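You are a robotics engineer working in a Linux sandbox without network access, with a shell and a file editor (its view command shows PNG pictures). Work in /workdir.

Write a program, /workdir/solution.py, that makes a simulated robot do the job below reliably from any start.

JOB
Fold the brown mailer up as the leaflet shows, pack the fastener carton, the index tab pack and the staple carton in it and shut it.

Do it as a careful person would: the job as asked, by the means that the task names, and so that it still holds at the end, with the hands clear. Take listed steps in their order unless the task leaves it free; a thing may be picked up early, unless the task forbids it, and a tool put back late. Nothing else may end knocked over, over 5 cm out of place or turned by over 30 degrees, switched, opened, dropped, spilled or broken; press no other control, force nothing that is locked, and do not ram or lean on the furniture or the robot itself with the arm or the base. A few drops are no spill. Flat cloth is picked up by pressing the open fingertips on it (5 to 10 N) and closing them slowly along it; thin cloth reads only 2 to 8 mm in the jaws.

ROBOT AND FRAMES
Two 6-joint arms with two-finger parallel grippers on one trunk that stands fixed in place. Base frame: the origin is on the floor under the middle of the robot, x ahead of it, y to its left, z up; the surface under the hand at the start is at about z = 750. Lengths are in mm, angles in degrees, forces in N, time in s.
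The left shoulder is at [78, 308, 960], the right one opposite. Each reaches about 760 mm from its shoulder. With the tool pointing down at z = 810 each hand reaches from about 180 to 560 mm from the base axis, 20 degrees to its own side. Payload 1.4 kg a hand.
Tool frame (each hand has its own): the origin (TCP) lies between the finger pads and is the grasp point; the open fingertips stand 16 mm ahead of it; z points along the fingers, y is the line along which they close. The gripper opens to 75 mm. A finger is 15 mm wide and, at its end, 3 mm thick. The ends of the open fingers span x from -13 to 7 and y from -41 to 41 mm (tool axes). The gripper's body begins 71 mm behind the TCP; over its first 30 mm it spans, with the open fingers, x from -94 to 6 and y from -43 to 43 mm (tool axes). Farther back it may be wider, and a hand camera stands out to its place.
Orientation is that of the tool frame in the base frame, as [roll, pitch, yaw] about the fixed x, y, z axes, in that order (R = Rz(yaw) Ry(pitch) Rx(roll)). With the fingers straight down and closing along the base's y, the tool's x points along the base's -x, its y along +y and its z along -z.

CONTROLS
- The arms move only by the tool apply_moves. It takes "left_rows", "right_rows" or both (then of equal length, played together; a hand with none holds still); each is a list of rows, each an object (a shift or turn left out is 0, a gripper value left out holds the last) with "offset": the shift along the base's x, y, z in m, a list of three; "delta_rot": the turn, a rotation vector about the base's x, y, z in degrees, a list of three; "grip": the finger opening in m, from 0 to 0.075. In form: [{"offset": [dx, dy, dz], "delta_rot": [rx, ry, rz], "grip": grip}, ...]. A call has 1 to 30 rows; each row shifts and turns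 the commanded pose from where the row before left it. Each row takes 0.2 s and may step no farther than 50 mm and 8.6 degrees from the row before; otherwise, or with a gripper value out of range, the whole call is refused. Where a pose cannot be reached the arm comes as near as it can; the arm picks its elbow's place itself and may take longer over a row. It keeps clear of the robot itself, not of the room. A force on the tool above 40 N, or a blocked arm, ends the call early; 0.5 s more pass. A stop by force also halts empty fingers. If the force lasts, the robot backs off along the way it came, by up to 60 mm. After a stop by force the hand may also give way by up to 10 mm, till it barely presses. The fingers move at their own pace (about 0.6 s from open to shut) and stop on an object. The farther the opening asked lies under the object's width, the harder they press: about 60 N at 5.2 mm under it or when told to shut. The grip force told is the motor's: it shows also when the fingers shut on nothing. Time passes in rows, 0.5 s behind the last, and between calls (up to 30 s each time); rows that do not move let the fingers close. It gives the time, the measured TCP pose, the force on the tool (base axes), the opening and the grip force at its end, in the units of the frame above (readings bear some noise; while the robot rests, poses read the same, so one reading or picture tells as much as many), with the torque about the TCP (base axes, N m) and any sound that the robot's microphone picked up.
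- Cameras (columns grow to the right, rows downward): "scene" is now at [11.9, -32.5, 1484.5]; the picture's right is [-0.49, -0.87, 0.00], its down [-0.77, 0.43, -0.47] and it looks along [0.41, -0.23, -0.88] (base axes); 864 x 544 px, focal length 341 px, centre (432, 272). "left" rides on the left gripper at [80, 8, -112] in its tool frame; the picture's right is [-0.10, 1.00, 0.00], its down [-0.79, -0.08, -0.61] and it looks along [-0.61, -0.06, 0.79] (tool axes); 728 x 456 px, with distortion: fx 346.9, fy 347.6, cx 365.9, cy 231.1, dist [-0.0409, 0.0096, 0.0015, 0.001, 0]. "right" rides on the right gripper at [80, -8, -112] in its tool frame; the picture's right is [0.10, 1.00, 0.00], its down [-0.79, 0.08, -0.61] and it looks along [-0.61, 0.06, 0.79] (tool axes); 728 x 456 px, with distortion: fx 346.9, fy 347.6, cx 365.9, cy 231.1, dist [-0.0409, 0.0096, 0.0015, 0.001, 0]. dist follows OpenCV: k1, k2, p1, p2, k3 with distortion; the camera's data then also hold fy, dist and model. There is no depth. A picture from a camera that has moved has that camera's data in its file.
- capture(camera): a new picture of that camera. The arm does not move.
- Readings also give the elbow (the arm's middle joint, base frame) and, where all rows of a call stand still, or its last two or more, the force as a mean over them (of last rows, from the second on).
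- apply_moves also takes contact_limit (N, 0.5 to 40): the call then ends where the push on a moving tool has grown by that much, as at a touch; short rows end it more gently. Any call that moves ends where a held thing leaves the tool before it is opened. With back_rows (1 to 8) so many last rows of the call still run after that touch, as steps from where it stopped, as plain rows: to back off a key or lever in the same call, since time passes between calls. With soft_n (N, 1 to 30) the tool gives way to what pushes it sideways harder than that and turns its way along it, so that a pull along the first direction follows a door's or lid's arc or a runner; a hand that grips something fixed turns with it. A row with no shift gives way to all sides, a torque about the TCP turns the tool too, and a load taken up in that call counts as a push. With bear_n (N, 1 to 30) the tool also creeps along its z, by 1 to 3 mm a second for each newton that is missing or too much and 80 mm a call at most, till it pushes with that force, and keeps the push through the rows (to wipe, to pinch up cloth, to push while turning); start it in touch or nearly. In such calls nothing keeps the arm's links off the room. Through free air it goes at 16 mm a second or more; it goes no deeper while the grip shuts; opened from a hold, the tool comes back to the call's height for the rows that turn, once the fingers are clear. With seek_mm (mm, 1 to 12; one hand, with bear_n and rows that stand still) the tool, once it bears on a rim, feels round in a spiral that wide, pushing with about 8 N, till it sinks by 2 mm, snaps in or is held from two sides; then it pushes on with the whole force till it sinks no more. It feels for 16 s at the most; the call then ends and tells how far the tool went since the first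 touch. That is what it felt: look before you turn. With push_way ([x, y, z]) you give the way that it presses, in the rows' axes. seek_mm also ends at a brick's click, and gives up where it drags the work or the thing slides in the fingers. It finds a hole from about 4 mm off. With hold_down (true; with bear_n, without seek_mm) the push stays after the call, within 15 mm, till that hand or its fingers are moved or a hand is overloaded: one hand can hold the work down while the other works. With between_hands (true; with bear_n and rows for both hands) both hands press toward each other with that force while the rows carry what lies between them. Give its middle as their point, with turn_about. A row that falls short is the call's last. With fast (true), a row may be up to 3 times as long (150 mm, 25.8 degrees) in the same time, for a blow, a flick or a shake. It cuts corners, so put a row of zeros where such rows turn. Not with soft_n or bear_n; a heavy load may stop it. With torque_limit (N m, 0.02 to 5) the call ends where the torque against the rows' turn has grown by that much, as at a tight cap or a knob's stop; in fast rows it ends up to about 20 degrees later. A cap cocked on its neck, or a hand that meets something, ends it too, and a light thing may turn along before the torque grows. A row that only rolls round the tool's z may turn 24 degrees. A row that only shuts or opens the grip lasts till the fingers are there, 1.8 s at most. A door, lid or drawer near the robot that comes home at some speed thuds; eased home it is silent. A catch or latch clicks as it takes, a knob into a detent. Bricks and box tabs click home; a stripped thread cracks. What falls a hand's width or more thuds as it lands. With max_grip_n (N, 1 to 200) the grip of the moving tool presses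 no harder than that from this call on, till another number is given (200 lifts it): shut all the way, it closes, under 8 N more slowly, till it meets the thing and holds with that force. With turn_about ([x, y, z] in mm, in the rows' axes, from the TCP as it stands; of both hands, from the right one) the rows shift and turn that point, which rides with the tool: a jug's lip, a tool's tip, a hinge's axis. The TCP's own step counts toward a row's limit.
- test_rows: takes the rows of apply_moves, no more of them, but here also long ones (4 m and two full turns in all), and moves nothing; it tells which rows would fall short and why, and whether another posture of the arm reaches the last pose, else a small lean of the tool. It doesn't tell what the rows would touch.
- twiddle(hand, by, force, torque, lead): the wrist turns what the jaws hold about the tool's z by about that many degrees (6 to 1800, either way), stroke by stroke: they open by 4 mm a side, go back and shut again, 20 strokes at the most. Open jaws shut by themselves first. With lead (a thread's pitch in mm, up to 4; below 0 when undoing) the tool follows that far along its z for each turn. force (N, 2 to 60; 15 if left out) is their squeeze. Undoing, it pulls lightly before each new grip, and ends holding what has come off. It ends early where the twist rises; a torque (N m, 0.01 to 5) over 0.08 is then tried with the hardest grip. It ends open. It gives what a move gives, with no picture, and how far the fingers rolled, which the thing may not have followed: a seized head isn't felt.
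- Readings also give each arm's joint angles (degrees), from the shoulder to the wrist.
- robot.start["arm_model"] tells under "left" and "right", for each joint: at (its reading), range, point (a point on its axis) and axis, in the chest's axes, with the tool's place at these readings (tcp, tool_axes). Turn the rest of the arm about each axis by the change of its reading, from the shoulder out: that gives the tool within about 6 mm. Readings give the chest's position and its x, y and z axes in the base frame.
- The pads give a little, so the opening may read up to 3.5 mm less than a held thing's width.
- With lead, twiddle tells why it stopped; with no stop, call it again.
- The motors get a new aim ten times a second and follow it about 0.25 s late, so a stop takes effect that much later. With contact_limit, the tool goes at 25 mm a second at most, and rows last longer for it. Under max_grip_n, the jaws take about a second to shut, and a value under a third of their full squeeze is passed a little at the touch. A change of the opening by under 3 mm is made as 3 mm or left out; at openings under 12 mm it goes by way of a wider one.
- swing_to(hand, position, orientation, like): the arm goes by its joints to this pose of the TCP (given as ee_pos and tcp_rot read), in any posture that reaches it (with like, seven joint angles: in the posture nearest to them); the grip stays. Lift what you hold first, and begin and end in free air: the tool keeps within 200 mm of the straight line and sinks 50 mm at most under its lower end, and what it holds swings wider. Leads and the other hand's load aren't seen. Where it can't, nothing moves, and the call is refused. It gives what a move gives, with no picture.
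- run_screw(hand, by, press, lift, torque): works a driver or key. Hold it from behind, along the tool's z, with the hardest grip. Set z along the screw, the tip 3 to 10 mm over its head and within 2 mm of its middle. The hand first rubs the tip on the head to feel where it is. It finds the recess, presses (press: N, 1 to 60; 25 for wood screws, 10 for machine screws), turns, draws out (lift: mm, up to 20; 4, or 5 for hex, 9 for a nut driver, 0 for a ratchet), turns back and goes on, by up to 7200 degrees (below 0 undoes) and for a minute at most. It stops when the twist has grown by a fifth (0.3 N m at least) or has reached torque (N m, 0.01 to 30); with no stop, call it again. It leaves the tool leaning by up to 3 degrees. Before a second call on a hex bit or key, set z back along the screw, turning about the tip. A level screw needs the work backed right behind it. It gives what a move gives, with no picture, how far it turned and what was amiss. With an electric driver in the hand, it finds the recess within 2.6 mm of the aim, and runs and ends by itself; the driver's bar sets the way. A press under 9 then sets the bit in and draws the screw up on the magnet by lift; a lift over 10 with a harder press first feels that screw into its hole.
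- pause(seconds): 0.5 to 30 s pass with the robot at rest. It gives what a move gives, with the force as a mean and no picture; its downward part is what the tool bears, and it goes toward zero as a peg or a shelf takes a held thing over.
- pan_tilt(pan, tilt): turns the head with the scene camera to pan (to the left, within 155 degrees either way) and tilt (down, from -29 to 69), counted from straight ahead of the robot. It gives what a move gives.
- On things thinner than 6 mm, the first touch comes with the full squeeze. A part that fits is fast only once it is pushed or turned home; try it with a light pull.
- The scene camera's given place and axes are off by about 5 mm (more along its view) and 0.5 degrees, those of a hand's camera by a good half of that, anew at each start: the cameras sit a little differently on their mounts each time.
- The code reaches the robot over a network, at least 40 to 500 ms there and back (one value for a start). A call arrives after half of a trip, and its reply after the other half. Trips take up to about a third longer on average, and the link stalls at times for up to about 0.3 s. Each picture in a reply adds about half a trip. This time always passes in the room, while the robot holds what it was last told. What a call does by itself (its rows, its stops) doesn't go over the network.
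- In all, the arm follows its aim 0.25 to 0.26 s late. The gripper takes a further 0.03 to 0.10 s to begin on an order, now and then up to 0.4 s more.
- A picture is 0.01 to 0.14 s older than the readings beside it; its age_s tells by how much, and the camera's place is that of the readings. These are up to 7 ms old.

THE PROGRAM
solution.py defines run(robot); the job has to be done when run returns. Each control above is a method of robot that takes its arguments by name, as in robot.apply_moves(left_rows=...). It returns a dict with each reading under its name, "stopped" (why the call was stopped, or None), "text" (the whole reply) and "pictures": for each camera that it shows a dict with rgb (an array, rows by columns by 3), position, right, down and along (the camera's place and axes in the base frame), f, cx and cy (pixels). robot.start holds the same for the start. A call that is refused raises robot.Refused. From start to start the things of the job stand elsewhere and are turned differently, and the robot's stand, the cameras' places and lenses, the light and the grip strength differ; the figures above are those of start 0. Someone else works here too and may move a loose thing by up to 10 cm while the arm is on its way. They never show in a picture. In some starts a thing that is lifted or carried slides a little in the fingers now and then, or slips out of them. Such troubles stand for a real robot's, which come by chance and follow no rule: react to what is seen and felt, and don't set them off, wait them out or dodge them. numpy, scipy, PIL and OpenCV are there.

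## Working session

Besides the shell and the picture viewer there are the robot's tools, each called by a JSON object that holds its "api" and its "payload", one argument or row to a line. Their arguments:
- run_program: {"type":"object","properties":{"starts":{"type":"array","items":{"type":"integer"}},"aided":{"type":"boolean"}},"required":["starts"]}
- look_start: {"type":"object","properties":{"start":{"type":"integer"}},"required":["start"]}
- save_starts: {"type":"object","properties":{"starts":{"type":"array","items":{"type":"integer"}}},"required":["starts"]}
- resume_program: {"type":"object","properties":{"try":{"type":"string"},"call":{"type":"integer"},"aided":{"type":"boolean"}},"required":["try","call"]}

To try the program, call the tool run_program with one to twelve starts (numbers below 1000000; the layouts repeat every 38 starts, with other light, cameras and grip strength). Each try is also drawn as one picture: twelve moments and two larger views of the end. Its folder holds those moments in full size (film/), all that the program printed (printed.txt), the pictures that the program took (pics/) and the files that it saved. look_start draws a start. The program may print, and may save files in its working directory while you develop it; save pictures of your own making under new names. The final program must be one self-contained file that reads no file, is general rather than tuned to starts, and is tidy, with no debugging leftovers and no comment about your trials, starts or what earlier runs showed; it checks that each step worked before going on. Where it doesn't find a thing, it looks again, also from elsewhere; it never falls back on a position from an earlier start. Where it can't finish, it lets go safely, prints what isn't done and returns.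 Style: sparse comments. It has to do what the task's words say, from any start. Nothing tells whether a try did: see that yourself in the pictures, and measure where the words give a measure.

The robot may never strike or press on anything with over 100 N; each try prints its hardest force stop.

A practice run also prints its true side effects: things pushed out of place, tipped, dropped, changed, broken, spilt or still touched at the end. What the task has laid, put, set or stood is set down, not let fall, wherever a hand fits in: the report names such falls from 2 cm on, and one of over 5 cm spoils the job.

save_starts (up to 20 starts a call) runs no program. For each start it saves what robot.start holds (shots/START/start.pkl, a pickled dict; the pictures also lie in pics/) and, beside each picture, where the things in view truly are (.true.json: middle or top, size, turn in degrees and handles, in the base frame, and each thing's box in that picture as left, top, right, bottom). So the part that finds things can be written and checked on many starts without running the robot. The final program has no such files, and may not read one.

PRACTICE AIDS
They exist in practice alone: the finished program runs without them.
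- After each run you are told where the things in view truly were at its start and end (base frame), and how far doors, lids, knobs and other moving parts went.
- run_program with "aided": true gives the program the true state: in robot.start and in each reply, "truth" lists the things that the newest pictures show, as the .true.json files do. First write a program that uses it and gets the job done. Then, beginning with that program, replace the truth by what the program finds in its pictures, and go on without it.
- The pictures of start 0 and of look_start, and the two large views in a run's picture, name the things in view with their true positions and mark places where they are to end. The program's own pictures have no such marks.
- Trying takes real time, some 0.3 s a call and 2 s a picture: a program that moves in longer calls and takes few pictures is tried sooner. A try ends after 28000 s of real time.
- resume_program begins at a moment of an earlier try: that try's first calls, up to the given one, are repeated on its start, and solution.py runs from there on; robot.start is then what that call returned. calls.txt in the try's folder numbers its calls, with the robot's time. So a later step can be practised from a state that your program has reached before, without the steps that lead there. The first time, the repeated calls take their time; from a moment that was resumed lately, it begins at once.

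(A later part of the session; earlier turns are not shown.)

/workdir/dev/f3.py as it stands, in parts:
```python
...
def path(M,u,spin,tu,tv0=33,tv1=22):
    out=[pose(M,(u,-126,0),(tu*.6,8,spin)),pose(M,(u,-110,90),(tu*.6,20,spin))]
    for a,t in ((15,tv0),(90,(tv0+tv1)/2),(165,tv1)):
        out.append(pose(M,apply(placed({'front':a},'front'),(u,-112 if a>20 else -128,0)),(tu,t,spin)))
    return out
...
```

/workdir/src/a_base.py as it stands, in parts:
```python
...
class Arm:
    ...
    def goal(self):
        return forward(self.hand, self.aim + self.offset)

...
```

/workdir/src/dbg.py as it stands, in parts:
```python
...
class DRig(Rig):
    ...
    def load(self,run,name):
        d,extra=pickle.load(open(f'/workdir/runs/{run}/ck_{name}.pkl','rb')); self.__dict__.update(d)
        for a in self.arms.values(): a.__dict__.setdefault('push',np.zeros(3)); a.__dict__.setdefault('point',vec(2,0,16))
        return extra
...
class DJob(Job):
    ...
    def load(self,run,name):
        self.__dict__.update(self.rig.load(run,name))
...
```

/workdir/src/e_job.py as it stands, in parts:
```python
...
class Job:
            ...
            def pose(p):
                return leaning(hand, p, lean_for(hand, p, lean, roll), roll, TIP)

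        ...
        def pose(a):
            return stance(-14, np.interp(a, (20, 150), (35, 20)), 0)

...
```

```bash
cd /workdir; for s in 53 59 54 55 58; do echo "== $s"; grep -E "flat left front ear|flat right front ear|located.* front ear|Trouble with the left front" runs/061_start$s/out.txt | cut -c1-260 | head -8; done; echo; for s in 52 56 54 55; do echo "== $s"; grep -E "wedged [0-9]|flat left back ear|flat right back ear" runs/061_start$s/out.txt | cut -c1-220 | head -8; done
```

```text
== 53
#81 203s located [ 383.5 -228.6] -51.5 base=9.6 back=9.8 left front ear=-32.7 right front ear=-31.1 front=98.6 0.84: M=389,-232,761 -52 t9 B=9.3 lfe=-28.7 rfe=-26.0 
#112 281s flat left front ear: M=407,-261,752 -91 t0 F=95.7 B=10.7 lfe=24.3 rfe=-26.0 lbe=95.4  L[-97.7 -25.   43.3]o0 R[ 52.4 -40.6  39.9]o2
#115 284s located [ 403.1 -250.2] -89.6 back=9.7 front=94.9 left front ear=-4.7 0.72: M=406,-254,752 -90 t0 F=95.7 B=10.8 lfe=2.7 rfe=-26.0 lbe=95.4  L[-96.8 -16.8 103.5]o0 R[ 47.5 -40.4  39.7]o2
Trouble with the left front ear: the left front ear is not folded far enough.
#125 302s located [ 397.3 -246.3] -90.6 left front ear=82.1 0.37: M=406,-252,753 -89 t2 B=10.7 lfe=2.7 rfe=-26.0 
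#139 339s flat left front ear: M=393,-238,751 -86 t0 F=87.9 B=10.8 lfe=156.8 rfe=-25.9 lbe=95.4  L[-54.3 -40.2  40.3]o0 R[ 33.  -61.2  44.9]o2
#142 342s located [ 389.4 -234.2] -86.0 back=9.8 front=86.9 left front ear=93.5 0.66: M=393,-238,751 -86 t0 F=87.9 B=10.8 lfe=93.0 rfe=-25.9 lbe=95.4  L[-102.2  -18.    98.9]o0 R[ 32.9 -61.3  44.9]o2
#160 387s flat right front ear: M=381,-236,751 -93 t0 F=87.7 B=11.0 lfe=93.0 rfe=160.0 lbe=95.4  L[-56.8 -64.2  34. ]o2 R[ 55.3 -42.1  39.9]o0
== 59
#114 272s located [ 395.9 -229. ] -53.0 base=9.6 back=9.7 left front ear=-32.2 right front ear=-28.2 front=90.9 0.89: M=390,-228,761 -53 t10 lfe=-30.4 rfe=-27.8 
#144 351s flat left front ear: M=386,-231,751 -86 t0 B=10.0 lfe=160.2 rfe=-27.7 lbe=93.6  L[-50.1 -37.5  43.9]o0 R[ 36.2 -60.   42.4]o2
#147 354s located [ 392.5 -232. ] -85.3 back=9.3 front=88.7 left front ear=76.9 0.66: M=386,-231,751 -86 t0 B=10.0 lfe=95.2 rfe=-27.7 lbe=93.6  L[-100.5  -15.4  101.9]o0 R[ 36.2 -60.   42.4]o2
Trouble with the left front ear: the left front ear is not folded far enough.
#157 373s located [ 392.2 -231.8] -85.5 left front ear=95.7 0.86: M=387,-231,761 -86 t10 F=87.8 B=10.0 lfe=95.2 rfe=-27.7 
#171 410s flat left front ear: M=383,-231,751 -86 t0 F=85.5 B=10.1 lfe=159.4 rfe=-27.7 lbe=93.6  L[-52.7 -42.9  43.1]o0 R[ 33.9 -64.   43.8]o2
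#174 414s located [ 389.7 -231.6] -85.3 back=9.5 front=83.9 left front ear=95.3 0.68: M=383,-231,751 -86 t0 F=85.5 B=10.1 lfe=95.3 rfe=-27.7 lbe=93.6  L[-101.2  -18.2  100.5]o0 R[ 33.9 -64.1  43.7]o2
#192 461s flat right front ear: M=377,-229,752 -94 t0 F=83.1 B=10.6 lfe=95.3 rfe=164.4 lbe=93.6  L[-47.7 -66.6  46. ]o2 R[ 53.4 -48.4  40. ]o0
== 54
#111 258s located [ 391.  -232.8] -53.1 base=8.7 back=8.7 left front ear=-30.4 right front ear=-27.1 front=91.2 0.91: M=387,-231,761 -53 t9 lfe=-29.4 rfe=-26.4 
#144 336s flat left front ear: M=389,-233,751 -85 t0 B=9.8 lfe=165.6 rfe=-26.4 lbe=93.2  L[-49.9 -41.1  44.3]o0 R[ 34.1 -61.7  41.5]o2
#147 340s located [ 394.3 -234. ] -85.7 back=8.6 front=89.5 left front ear=98.4 0.67: M=389,-233,751 -85 t0 B=9.8 lfe=98.5 rfe=-26.4 lbe=93.2  L[-98.8 -15.5 101.4]o0 R[ 34.1 -61.6  41.6]o2
#163 382s flat right front ear: M=377,-234,753 -93 t1 B=10.4 lfe=98.5 rfe=153.7 lbe=93.2  L[-58.1 -61.9  42.8]o2 R[ 53.1 -43.7  39.6]o0
#166 386s located [ 382.8 -236.9] -93.6 back=9.6 front=85.0 right front ear=-4.5 0.53: M=377,-234,752 -93 t1 B=10.4 lfe=98.5 lbe=93.2  L[-58.4 -61.9  42.7]o2 R[105.1 -18.3  99. ]o0
#176 404s located [ 382.  -233.4] -93.9 right front ear=92.2 0.86: M=378,-233,761 -93 t9 F=87.0 B=10.1 lfe=97.6 
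#190 439s flat right front ear: M=378,-231,752 -92 t0 F=87.3 B=10.3 lfe=97.6 rfe=161.5 lbe=93.1  L[-49.9 -62.4  43. ]o2 R[ 55.1 -43.8  40.2]o0
#193 443s located [ 382.8 -232.3] -93.0 back=9.3 front=84.8 right front ear=97.9 0.59: M=378,-231,752 -92 t0 F=87.4 B=10.3 lfe=97.6 rfe=96.6 lbe=93.1  L[-49.9 -62.3  43. ]o2 R[103.4 -20.6  98.3]o0
== 55
#105 246s located [ 395.7 -230.4] -50.9 base=8.7 back=8.6 left front ear=-31.3 right front ear=-29.2 front=92.2 0.89: M=398,-231,761 -51 t10 F=91.6 lfe=-31.8 rfe=-28.6 
#137 325s flat left front ear: M=392,-235,751 -85 t0 B=10.2 lfe=161.6 rfe=-28.6 lbe=93.0  L[-51.8 -38.9  42.9]o0 R[ 34.5 -59.1  42.6]o2
#140 328s located [ 390.  -234.2] -85.0 back=9.0 front=89.4 left front ear=96.7 0.67: M=392,-235,751 -85 t0 B=10.2 lfe=96.0 rfe=-28.5 lbe=93.0  L[-100.3  -16.1  103.6]o0 R[ 34.5 -59.1  42.6]o2
#158 373s flat right front ear: M=388,-229,752 -94 t0 B=11.1 lfe=96.0 rfe=160.2 lbe=93.0  L[-49.5 -59.9  43.9]o2 R[ 57.3 -37.7  39.2]o0
#161 377s located [ 386.1 -228.3] -93.4 back=10.0 front=88.4 right front ear=100.4 0.61: M=387,-229,751 -94 t0 B=11.1 lfe=96.0 rfe=95.2 lbe=93.0  L[-49.5 -59.9  43.9]o2 R[105.4 -16.3 101.5]o0
#247 544s located [ 402.4 -234.9] -87.3 back=88.9 front=88.0 right back ear=92.0 right front ear=97.0 0.50: M=402,-237,754 -87 t1 B=87.9 rfe=95.0 rbe=91.9 lt=82.4 li=98.0  L[-87.6   5.2  27.5]o9
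#249 547s located [ 387.2 -103.8] -93.5 back=88.9 front=88.6 right back ear=93.0 right front ear=97.1 0.56: M=389,-104,752 -94 t0 B=87.9 rfe=95.0 rbe=91.9 lt=82.4 li=98.0  L[-89.4   2.7  22.9]o9
#254 553s located [ 380.  -107.8] -93.6 back=88.1 front=90.0 right back ear=93.9 right front ear=96.5 0.59: M=381,-107,753 -94 t1 B=87.9 rfe=94.9 rbe=91.8 lt=82.9 li=97.5  L[-88.4  -0.7  23.9]o9
== 58
#110 278s located [ 402.1 -233. ] -51.2 base=11.6 back=11.7 left front ear=-33.4 right front ear=-29.2 front=91.5 0.90: M=420,-230,764 -51 t12 B=11.8 lfe=-31.1 rfe=-28.5 
#142 359s flat left front ear: M=403,-233,751 -85 t0 B=12.4 lfe=161.2 rfe=-28.5 lbe=92.4  L[-51.  -38.1  42.7]o0 R[ 31.3 -58.4  41.1]o2
#145 363s located [ 386.7 -235. ] -85.2 back=11.2 front=90.2 left front ear=96.5 0.66: M=403,-233,751 -85 t0 B=12.4 lfe=95.9 rfe=-28.5 lbe=92.4  L[-101.2  -15.3  100.2]o0 R[ 31.3 -58.3  41.1]o2
#163 410s flat right front ear: M=404,-223,752 -92 t0 B=12.8 lfe=95.8 rfe=159.8 lbe=92.3  L[-51.6 -63.   35.4]o2 R[ 56.9 -39.   38.7]o0
#166 414s located [ 387.9 -226. ] -92.7 back=11.6 front=87.8 right front ear=96.0 0.59: M=404,-223,752 -92 t0 B=12.8 lfe=95.8 rfe=94.9 lbe=92.3  L[-51.8 -62.9  35.3]o2 R[104.6 -16.5  97.9]o0
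#253 590s located [ 398.  -233.7] -88.9 back=88.4 front=89.1 right back ear=95.3 right front ear=94.3 0.51: M=413,-231,753 -88 t0 rfe=94.7 rbe=96.2 lt=82.1 li=98.3  L[-89.3   6.1  31.6]o9 R[ 214.9 -149.3  187.5]o24
#255 594s located [ 388.8 -107.4] -93.0 back=88.4 front=88.5 right back ear=93.5 right front ear=95.2 0.57: M=402,-105,754 -93 t1 rbe=96.2 lt=82.1 li=98.3  L[-87.6   1.5  27.4]o9
#260 599s located [ 388.2 -110.9] -92.8 back=88.8 front=88.6 right back ear=95.1 right front ear=97.0 0.62: M=403,-107,752 -92 t0 rbe=96.2 lt=82.7 li=97.7  L[-90.5   5.7  27.4]o9

== 52
#210 520s wedged 2.5: M=409,-235,751 -52 t0 B=9.9 rfe=-27.2  L[-144.   102.5   -2.1]o0 R[47.3 24.3  0. ]o0
#213 533s flat left back ear: M=409,-235,751 -52 t0 B=12.3 rfe=-27.2 lbe=48.9  L[-54.9 102.3  19.3]o0 R[47.2 24.3  0.1]o0
#236 579s wedged 2.5: M=407,-235,751 -52 t0 B=12.3 rfe=-27.1 lbe=48.8  L[-130.7  104.1    4.6]o0 R[46.1 23.6  0.3]o0
#239 592s flat left back ear: M=407,-235,751 -52 t0 B=11.7 rfe=-27.1 lbe=49.2  L[-55.2 100.1  20.2]o0 R[46.2 23.6  0.3]o0
#288 707s wedged 2.5: M=391,-231,751 -94 t0 B=11.0 lfe=95.3 rfe=95.9  L[-47.9 -62.   43.7]o2 R[143.5 103.2   2.4]o0
#291 720s flat right back ear: M=392,-229,751 -93 t0 B=8.7 lfe=95.3 rfe=95.9 rbe=163.6  L[-49.  -61.6  43.6]o2 R[54.3 95.6 19.5]o0
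== 56
#106 280s wedged 2.5: M=391,-230,751 -53 t0 B=10.0 rfe=-27.5  L[-145.1  104.7   -2. ]o0 R[45.6 24.5 -0.3]o0
#109 293s flat left back ear: M=391,-230,751 -53 t0 B=11.9 rfe=-27.5 lbe=51.0  L[-54.  100.6  19.1]o0 R[45.5 24.6 -0.2]o0
#131 340s wedged 2.5: M=389,-231,751 -53 t0 B=12.0 rfe=-27.5 lbe=51.0  L[-131.1  104.2    4.6]o0 R[45.6 25.4 -0.1]o0
#134 353s flat left back ear: M=389,-231,751 -53 t0 B=12.2 rfe=-27.5 lbe=51.0  L[-53.4  99.2  22.7]o0 R[45.7 25.5 -0.1]o0
#155 399s wedged 2.5: M=387,-232,751 -54 t0 B=12.1 rfe=-27.5 lbe=51.0  L[-126.9  105.1    9. ]o0 R[45.5 24.2 -0.1]o0
#158 412s flat left back ear: M=387,-232,751 -54 t0 B=12.1 rfe=-27.5 lbe=51.0  L[-54.7  99.9  23.5]o0 R[45.4 24.3 -0.1]o0
#181 460s wedged 2.5: M=385,-232,751 -54 t0 B=12.2 rfe=-27.5 lbe=51.0  L[-134.7  103.1    2.7]o0 R[45.2 23.9 -0.1]o0
#184 473s flat left back ear: M=385,-232,751 -54 t0 B=8.5 rfe=-27.5 lbe=155.6  L[-51.7  99.9  25.7]o0 R[45.2 23.9 -0.1]o0
== 54
#121 277s wedged 2.5: M=386,-232,751 -53 t0 B=9.4 rfe=-26.4  L[-142.1  101.8   -0.8]o0 R[45.1 27.7  3.3]o0
#124 290s flat left back ear: M=386,-232,751 -53 t0 B=8.3 rfe=-26.4 lbe=156.8  L[-48.6  99.8  25.5]o0 R[45.  27.8  3.4]o0
#200 453s wedged 2.5: M=378,-231,752 -92 t0 F=87.6 B=10.3 lfe=97.5 rfe=96.6 lbe=93.1  L[-50.3 -62.3  43. ]o2 R[144.2 104.5   3.7]o0
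#203 466s flat right back ear: M=380,-229,751 -91 t0 F=87.6 B=8.1 lfe=97.5 rfe=96.6 lbe=93.1 rbe=163.1  L[-50.8 -61.5  43.1]o2 R[54.6 97.  20.7]o0
== 55
#114 265s wedged 2.5: M=397,-232,751 -51 t0 F=91.6 B=9.9 rfe=-28.6  L[-143.2  104.4   -0.7]o0 R[44.9 25.7  0.2]o0
#117 277s flat left back ear: M=397,-232,751 -51 t0 F=91.6 B=7.9 rfe=-28.6 lbe=156.4  L[-50.3 103.1  26. ]o0 R[44.9 25.7  0.2]o0
#169 388s wedged 2.5: M=387,-229,751 -94 t0 lfe=95.9 rfe=95.2 lbe=93.0  L[-48.7 -59.7  43.5]o2 R[144.5 101.1   4.4]o0
#172 401s flat right back ear: M=390,-227,751 -92 t0 B=7.2 lfe=95.9 rfe=95.1 rbe=155.3  L[-50.1 -58.9  43.6]o2 R[53.7 96.1 22.7]o0
```

```bash
cd /workdir; cat > /tmp/a.py <<'E'
import sys; sys.path.insert(0,'/workdir/src')
from dbg import *
for s in range(52,64):
    out=[]
    for ck,h in (('s4','right'),('s5','left'),('s6','left')):
        try: d,e=pickle.load(open(f'runs/061_start{s}/ck_{ck}.pkl','rb'))
        except Exception as x: continue
        a=d['arms'][h]; t=d['truth']
        y=e['M'][:3,:3].T@a.pose[:3,1]; y=y*np.sign(y[1])
        g=e['M'][:3,:3].T@a.goal[:3,1]; g=g*np.sign(g[1])
        ang=90-np.degrees(np.arctan2(y[2],y[1])); ag=90-np.degrees(np.arctan2(g[2],g[1]))
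        out.append(f"{ck} true {t['front wall']['now']:.1f} t{t['brown mailer']['tilt']} grip {ang:.1f} goal {ag:.1f} vis {e['folds']['front']:.1f} yaw {np.degrees(np.arctan2(y[0],y[1])):.1f}")
    print(s,' | '.join(out))
E
python3 /tmp/a.py; grep -h -B6 -A2 -m1 -E "blocked" runs/061_start57/out.txt | cut -c1-330; echo; grep -h -B5 -A2 -m1 -E "out of reach" runs/061_start61/out.txt | cut -c1-400;  echo; grep -h -B8 -A12 -m1 -E "out of reach" runs/061_start63/out.txt | cut -c1-300
```

```text
52 s4 true 90.6 t0 grip 91.0 goal 91.1 vis 90.1 yaw 0.2 | s5 true 89.0 t0 grip 89.5 goal 88.3 vis 87.7 yaw 0.8 | s6 true 89.4 t0 grip 89.8 goal 88.3 vis 87.3 yaw 1.3
53 s4 true 87.9 t0 grip 88.5 goal 89.8 vis 86.9 yaw -0.3 | s5 true 87.8 t0 grip 88.2 goal 86.9 vis 85.2 yaw 0.5 | s6 true 88.3 t0 grip 88.7 goal 86.9 vis 85.4 yaw 0.8
54 s4 true 90.0 t0 grip 90.6 goal 90.7 vis 89.5 yaw -0.2 | s5 true 87.4 t0 grip 87.3 goal 86.0 vis 84.8 yaw 0.2 | s6 true 87.7 t0 grip 87.6 goal 86.0 vis 84.2 yaw 0.8
55 s4 true 90.9 t0 grip 91.5 goal 91.9 vis 89.4 yaw 0.2 | s5 true 91.0 t0 grip 91.2 goal 90.1 vis 88.4 yaw 0.2 | s6 true 91.3 t0 grip 91.5 goal 90.1 vis 89.4 yaw 0.9
56 s4 true 89.7 t0 grip 90.2 goal 89.7 vis 88.7 yaw 0.2 | s5 true 90.3 t0 grip 90.6 goal 88.5 vis 88.7 yaw 0.5 | s6 true 90.7 t0 grip 91.0 goal 88.5 vis 88.6 yaw 1.1
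57 s4 true 90.6 t0 grip 91.1 goal 91.0 vis 90.2 yaw -0.0 | s5 true 91.7 t0 grip 91.7 goal 89.3 vis 89.5 yaw 0.1 | s6 true 92.1 t0 grip 92.1 goal 89.3 vis 90.5 yaw 0.5
58 s4 true 91.1 t0 grip 91.5 goal 91.1 vis 90.2 yaw -0.0 | s5 true 89.7 t0 grip 89.9 goal 88.5 vis 87.8 yaw 0.6 | s6 true 90.3 t0 grip 90.5 goal 88.5 vis 88.5 yaw 1.0
59 s4 true 85.5 t0 grip 86.1 goal 86.3 vis 83.9 yaw -0.2 | s5 true 83.1 t0 grip 83.6 goal 82.5 vis 80.7 yaw 0.2 | s6 true 83.4 t0 grip 83.9 goal 82.5 vis 81.2 yaw 0.6
60 s4 true 89.6 t0 grip 90.1 goal 90.1 vis 88.7 yaw -0.1 | s5 true 89.0 t0 grip 89.6 goal 87.6 vis 87.2 yaw 0.6 | s6 true 89.8 t0 grip 90.3 goal 87.6 vis 87.9 yaw 1.2
61 s4 true 90.9 t0 grip 91.3 goal 91.1 vis 90.0 yaw 0.1 | s5 true 90.8 t0 grip 90.9 goal 89.3 vis 88.5 yaw 0.5 | s6 true 90.9 t0 grip 91.1 goal 89.3 vis 89.2 yaw 1.1
62 s4 true 90.1 t0 grip 90.7 goal 90.9 vis 89.0 yaw -0.2 | s5 true 89.8 t0 grip 90.0 goal 88.0 vis 87.4 yaw 0.0 | s6 true 90.3 t0 grip 90.6 goal 88.0 vis 88.1 yaw 0.8
63 s4 true 90.0 t0 grip 90.6 goal 90.6 vis 89.1 yaw -0.0 | s5 true 88.3 t0 grip 88.3 goal 86.9 vis 86.4 yaw 0.2 | s6 true 88.8 t0 grip 88.8 goal 86.9 vis 86.9 yaw 0.7
#214 526s located [ 391.7 -237.2] -91.3 back=88.0 front=89.7 0.55: M=386,-243,752 -92 t0 F=92.0 B=87.8 rfe=96.4 lbe=94.7 rbe=95.1  R[89.  30.8 37.9]o2
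#219 537s tilted: M=387,-243,758 -92 t4 F=92.0 B=87.6 rfe=96.3 rbe=94.8 ro=4.3  L[-254.6   -1.3   13.8]o0 R[91.3 32.2 38.8]o2
#221 541s wedged: M=387,-243,752 -92 t0 F=92.0 B=88.1 rfe=96.3 rbe=94.6 lo=5.5 lt=2.7 li=2.3  L[-230.9   -0.6    0. ]o0 R[88.9 30.7 37. ]o2
#224 549s upright: M=384,-245,751 -90 t0 B=88.3 rfe=96.3 lbe=94.7 rbe=96.7 lt=6.2 li=5.5  L[-87.   -0.2 114.6]o0 R[88.9 31.  37. ]o2
#226 553s rolled: M=380,-249,751 -86 t0 B=88.4 rfe=96.3 lbe=92.8 rbe=100.0 lo=87.8 li=37.2  L[-75.5  -0.3  45.2]o46 R[89.  31.5 37. ]o2
#227 556s deep: M=380,-249,751 -86 t0 B=88.4 rfe=96.3 rbe=100.0 lt=97.8 li=56.9  L[-73.9  -0.8  13.6]o39 R[89.  31.5 37. ]o2
   !! 229 stops so far: 1 stopped in row 7 (left hand): the arm was blocked; the commanded pose is now the measured one
TB send:103 < play:60 < move:114 < roll_side:564 < fold_left_side:588 < wrapped:65
Trouble with the back wall and the left side: stopped in row 7 (left hand): the arm was blocked; the commanded pose is now the measured one.

#227 577s squeezed: M=410,-240,752 -90 t0 rfe=96.0 rbe=101.4 lt=71.1 li=109.1  L[-85.9  -4.   11.7]o9 R[89.9 31.7 38.9]o2
#230 584s pressed 14 0: M=410,-240,751 -90 t0 rfe=96.0 rbe=101.5 lt=69.1 li=109.6  L[-87.5 -43.1  76.1]o17 R[89.7 32.1 38.8]o2
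#231 585s pressed 19 0: M=410,-240,751 -90 t0 rfe=96.0 rbe=101.5 lt=69.2 li=109.5  L[-88.7 -44.6  73.3]o17 R[89.7 32.1 38.8]o2
#232 587s pressed 25 0: M=410,-240,751 -90 t0 rfe=96.0 rbe=101.5 lt=69.3 li=109.4  L[-90.  -46.4  66.6]o17 R[89.7 32.1 38.8]o2
#235 593s squeezed: M=409,-239,751 -89 t0 B=88.0 rfe=96.0 rbe=102.1 lt=73.1 li=107.1  L[-86.1   1.8  17.2]o9 R[87.9 33.4 39.4]o2
   !! 236 left hand out of reach, approached as far as the arm can: row 1 (row 1: the arm can't take that pose from this posture; short by 0.0 mm and 3.0 degrees)
TB send:106 < play:60 < move:114 < roll_side:568 < fold_left_side:588 < wrapped:65
Trouble with the back wall and the left side: a pose was out of reach.

#272 569s wedged: M=376,-102,752 -93 t0 B=87.7 ro=7.8 lt=82.0 rt=4.0 li=98.4 ri=3.5  L[-94.3   5.7  22.9]o9 R[227.2  -1.    2.7]o0
#275 576s upright: M=377,-102,751 -93 t0 rfe=95.6 rbe=93.7 lt=82.2 rt=6.1 li=98.2 ri=5.4  L[-94.6   6.   22.8]o9 R[ 89.   -2.5 110.4]o0
#277 580s rolled: M=377,-102,751 -93 t0 rfe=93.9 rbe=92.0 ro=87.4 lt=82.2 rt=83.7 li=98.2 ri=49.1  L[-94.4   6.   22.8]o9 R[78.1 -1.5 42.2]o46
#278 582s deep: M=377,-103,751 -93 t0 lt=82.2 rt=97.9 li=98.2 ri=58.7  L[-94.2   6.   22.8]o9 R[75.2 -6.   7.4]o37
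   !! 279 stopped in row 7 (right hand): the held thing left the tool; the commanded pose is now the measured one
#282 588s squeezed: M=375,-105,752 -93 t0 lt=82.4 rt=70.7 li=98.0 ri=109.4  L[-92.4   5.6  22.8]o9 R[89.3 -7.6  9.6]o8
#285 593s pressed 14 0: M=375,-105,751 -93 t0 B=88.0 lt=82.1 rt=69.4 li=98.3 ri=109.4  L[-91.8   6.   22.5]o9 R[ 92.5 -49.3  75.5]o17
#286 594s pressed 19 0: M=375,-105,751 -93 t0 B=88.0 lt=82.1 rt=69.4 li=98.3 ri=109.4  L[-91.7   6.   22.5]o9 R[ 92.9 -49.4  75.4]o17
   !! 287 right hand out of reach, approached as far as the arm can: row 2 (row 2: the arm would meet the robot's body; short by 6.0 mm and 1.0 degrees)
TB send:106 < play:60 < move:114 < press:283 < roll_side:574 < fold_right_side:600 < wrapped:65
Trouble with the right side: a pose was out of reach.
#288 595s trouble: M=375,-105,751 -93 t0 B=88.0 lt=82.1 rt=69.4 li=98.3 ri=109.3  L[-91.7   6.   22.5]o9 R[ 92.6 -49.9  75.2]o17
#297 616s located [ 379.6 -106.9] -93.3  0.53: M=378,-105,751 -93 t0 rt=69.4 ri=108.9 
#303 628s wall: M=378,-107,752 -92 t1 B=88.0 lt=82.2 li=98.2 ri=108.9  L[-89.5   6.1  22.7]o9
#304 628s located [ 381.3 -108.4] -92.8 back=88.2 front=88.4 right back ear=89.9 right front ear=93.2 0.42: M=378,-107,752 -92 t1 B=88.0 lt=82.2 li=98.2 ri=108.9  L[-89.5   6.1  22.7]o9
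#306 630s located [ 384.9 -107.4] -94.2 back=87.8 front=89.5 right back ear=86.0 right front ear=92.9 0.38: M=382,-105,753 -94 t1 B=88.0 lt=82.2 li=98.2 ri=108.8  L[-85.7   1.   23. ]o9
#309 634s wall: M=376,-109,752 -94 t0 B=88.0 lt=82.8 li=97.5 ri=108.7  L[-87.8   4.2  23.7]o9
#311 635s located [ 378.9 -112.3] -94.6 back=88.3 front=88.4 right back ear=87.8 right front ear=96.4 0.41: M=376,-110,752 -94 t0 B=88.0 lt=82.9 li=97.5 ri=108.7  L[-87.8   2.6  22.2]o9
#316 642s tilted: M=377,-108,761 -93 t6 B=88.0 lt=82.9 li=97.5 ri=108.4  L[-95.5   6.6  22.6]o9 R[253.5   3.3  14. ]o0
#318 646s wedged: M=377,-109,753 -93 t1 B=88.0 lt=82.9 li=97.5  L[-93.2   7.5  22.4]o9 R[222.    8.6   9.1]o0
#321 653s upright: M=377,-109,752 -94 t0 lt=82.9 rt=69.5 li=97.5 ri=108.0  L[-93.3   7.4  22.5]o9 R[ 83.3   9.2 114.1]o0
```

```bash
cd /workdir; for s in $(seq 52 63); do echo -n "$s: "; grep -E " (survey|dragged|leaflet)" runs/061_start$s/out.txt | sed -E 's/^#[0-9]+ [0-9]+s //; s/: M=/ T/; s/ t0//; s/ +/ /g' | cut -c1-75 | tr '\n' '|' | cut -c1-900; echo; done
```

```text
52: survey 4 4 0.61 [ 404.8 -268.9] -89.3 T411,-272,751 -90 |leaflet 738.0 T411,-272,751 -90 |dragged [ 395.2 -233.1] -61.1 T402,-236,752 -62 |dragged [ 392.8 -229.8] -56.1 T400,-233,752 -57 |dragged [ 392.7 -229.6] -55.6 T400,-233,752 -56 |dragged [ 393. -229.3] -55.1 T400,-232,752 -56 |dragged [ 392.9 -229.3] -55.1 T400,-232,752 -56 |dragged [ 392.8 -229.2] -55.1 T400,-232,752 -56 |survey 4 4 0.79 [ 393.2 -229.1] -55.0 T400,-232,752 -56 |leaflet 738.0 T400,-232,752 -56 |dragged [ 393.2 -229. ] -55.0 T400,-232,752 -56 |dragged [ 393.2 -229. ] -55.0 T400,-232,752 -56 |dragged [ 393.2 -229. ] -55.0 T400,-232,752 -56 |dragged [ 393.3 -229. ] -54.8 T400,-232,752 -56 |survey 4 4 0.80 [ 393.3 -228.9] -54.8 T400,-232,752 -56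 |

53: survey 4 4 0.52 [ 373.3 -205.6] -38.9 T376,-211,751 -39 |leaflet 693.0 T376,-211,751 -39 |dragged [ 383.2 -226.6] -52.0 T387,-232,752 -52 |survey 4 4 0.66 [ 382.7 -227.7] -51.9 T387,-232,752 -52 |

54: survey 4 4 0.69 [ 364.4 -102.5] -86.6 T359,-103,751 -86 |leaflet 750.0 T359,-103,751 -86 |dragged [ 364.5 -202.5] -65.4 T360,-204,752 -65 |dragged [ 383.4 -226.1] -56.2 T379,-227,752 -56 |dragged [ 387.7 -228.5] -54.3 T383,-230,752 -54 |survey 4 4 0.88 [ 387.6 -230.9] -54.3 T383,-230,752 -54 |

55: survey 4 4 0.53 [420.2 -95.9] -69.5 T425,-97,751 -70 |leaflet 741.0 T425,-97,751 -70 |dragged [ 388.4 -206.4] -54.9 T392,-208,752 -55 |dragged [ 387.3 -222.7] -53.6 T391,-224,752 -54 |dragged [ 388.4 -227.6] -53.2 T392,-229,752 -53 |survey 4 4 0.75 [ 389.8 -228.4] -53.1 T392,-229,752 -53 |

56: survey 4 4 0.53 [ 266.4 -171.8] -97.6 T275,-172,751 -97 |leaflet 693.0 T275,-172,751 -97 |dragged [ 362.2 -224.4] -60.6 T371,-225,752 -60 |dragged [ 377.9 -227.6] -54.5 T387,-228,752 -54 |survey 4 4 0.68 [ 378.2 -228.6] -54.5 T387,-228,752 -54 |

57: survey 4 4 0.58 [ 452.6 -165.9] -96.3 T448,-173,751 -96 |leaflet 804.0 T448,-173,751 -96 |dragged [ 394.1 -219.8] -57.4 T389,-227,752 -58 |dragged [ 390.7 -227.7] -54.1 T385,-234,752 -54 |survey 4 4 0.80 [ 390.9 -229.7] -54.0 T385,-234,752 -54 |

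58: survey 4 4 0.57 [ 381.8 -266.1] -89.5 T400,-264,751 -89 |leaflet 711.0 T400,-264,751 -89 |dragged [ 389.2 -236.6] -63.1 T407,-234,752 -62 |dragged [ 391.9 -231. ] -56.3 T410,-228,752 -56 |dragged [ 392.5 -230.1] -55.0 T410,-227,752 -54 |survey 4 4 0.68 [ 393.3 -230.1] -55.0 T410,-227,752 -54 |

59: survey 4 4 0.69 [ 425.2 -163.7] -121.9 T420,-163,751 -122 |leaflet 801.0 T420,-163,751 -122 |dragged [ 398.8 -205.9] -70.1 T393,-205,752 -70 |dragged [ 393.6 -223.2] -56.4 T388,-222,752 -57 |dragged [ 391.8 -227.4] -54.6 T386,-227,752 -55 |survey 4 4 0.87 [ 392. -227.4] -54.4 T386,-227,752 -55 |

60: survey 4 4 0.76 [ 379. -264.3] -48.4 T388,-265,751 -48 |leaflet 687.0 T388,-265,751 -48 |dragged [ 378.6 -239.7] -51.5 T388,-241,752 -51 |survey 4 4 0.70 [ 378.2 -240.5] -51.5 T388,-241,752 -51 |

61: survey 4 4 0.62 [ 450.4 -160.3] -86.6 T453,-165,751 -87 |leaflet 792.0 T453,-165,751 -87 |dragged [ 399.6 -214. ] -59.2 T402,-218,752 -60 |dragged [ 391.1 -227.6] -54.4 T393,-232,751 -55 |survey 4 4 0.72 [ 391.2 -228.6] -54.4 T393,-232,751 -55 |

62: survey 4 4 0.58 [ 398. -214.8] -95.2 T407,-216,751 -95 |leaflet 789.0 T407,-216,751 -95 |dragged [ 390.5 -225.5] -62.8 T399,-227,752 -63 |dragged [ 391.5 -228.7] -56.3 T400,-230,752 -56 |dragged [ 392. -228.7] -55.1 T400,-230,752 -55 |dragged [ 391.8 -229.4] -54.6 T400,-231,752 -55 |survey 4 4 0.73 [ 391.2 -230.8] -54.5 T400,-231,752 -55 |

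63: survey 4 4 0.73 [ 360.9 -172.2] -106.5 T360,-171,751 -106 |leaflet 744.0 T360,-171,751 -106 |dragged [ 360.1 -221.9] -66.5 T360,-221,752 -66 |dragged [ 384.4 -229.5] -55.3 T384,-228,752 -55 |dragged [ 387. -229.8] -54.1 T387,-229,752 -54 |survey 4 4 0.75 [ 387.9 -230.6] -53.9 T387,-229,752 -54 |
```

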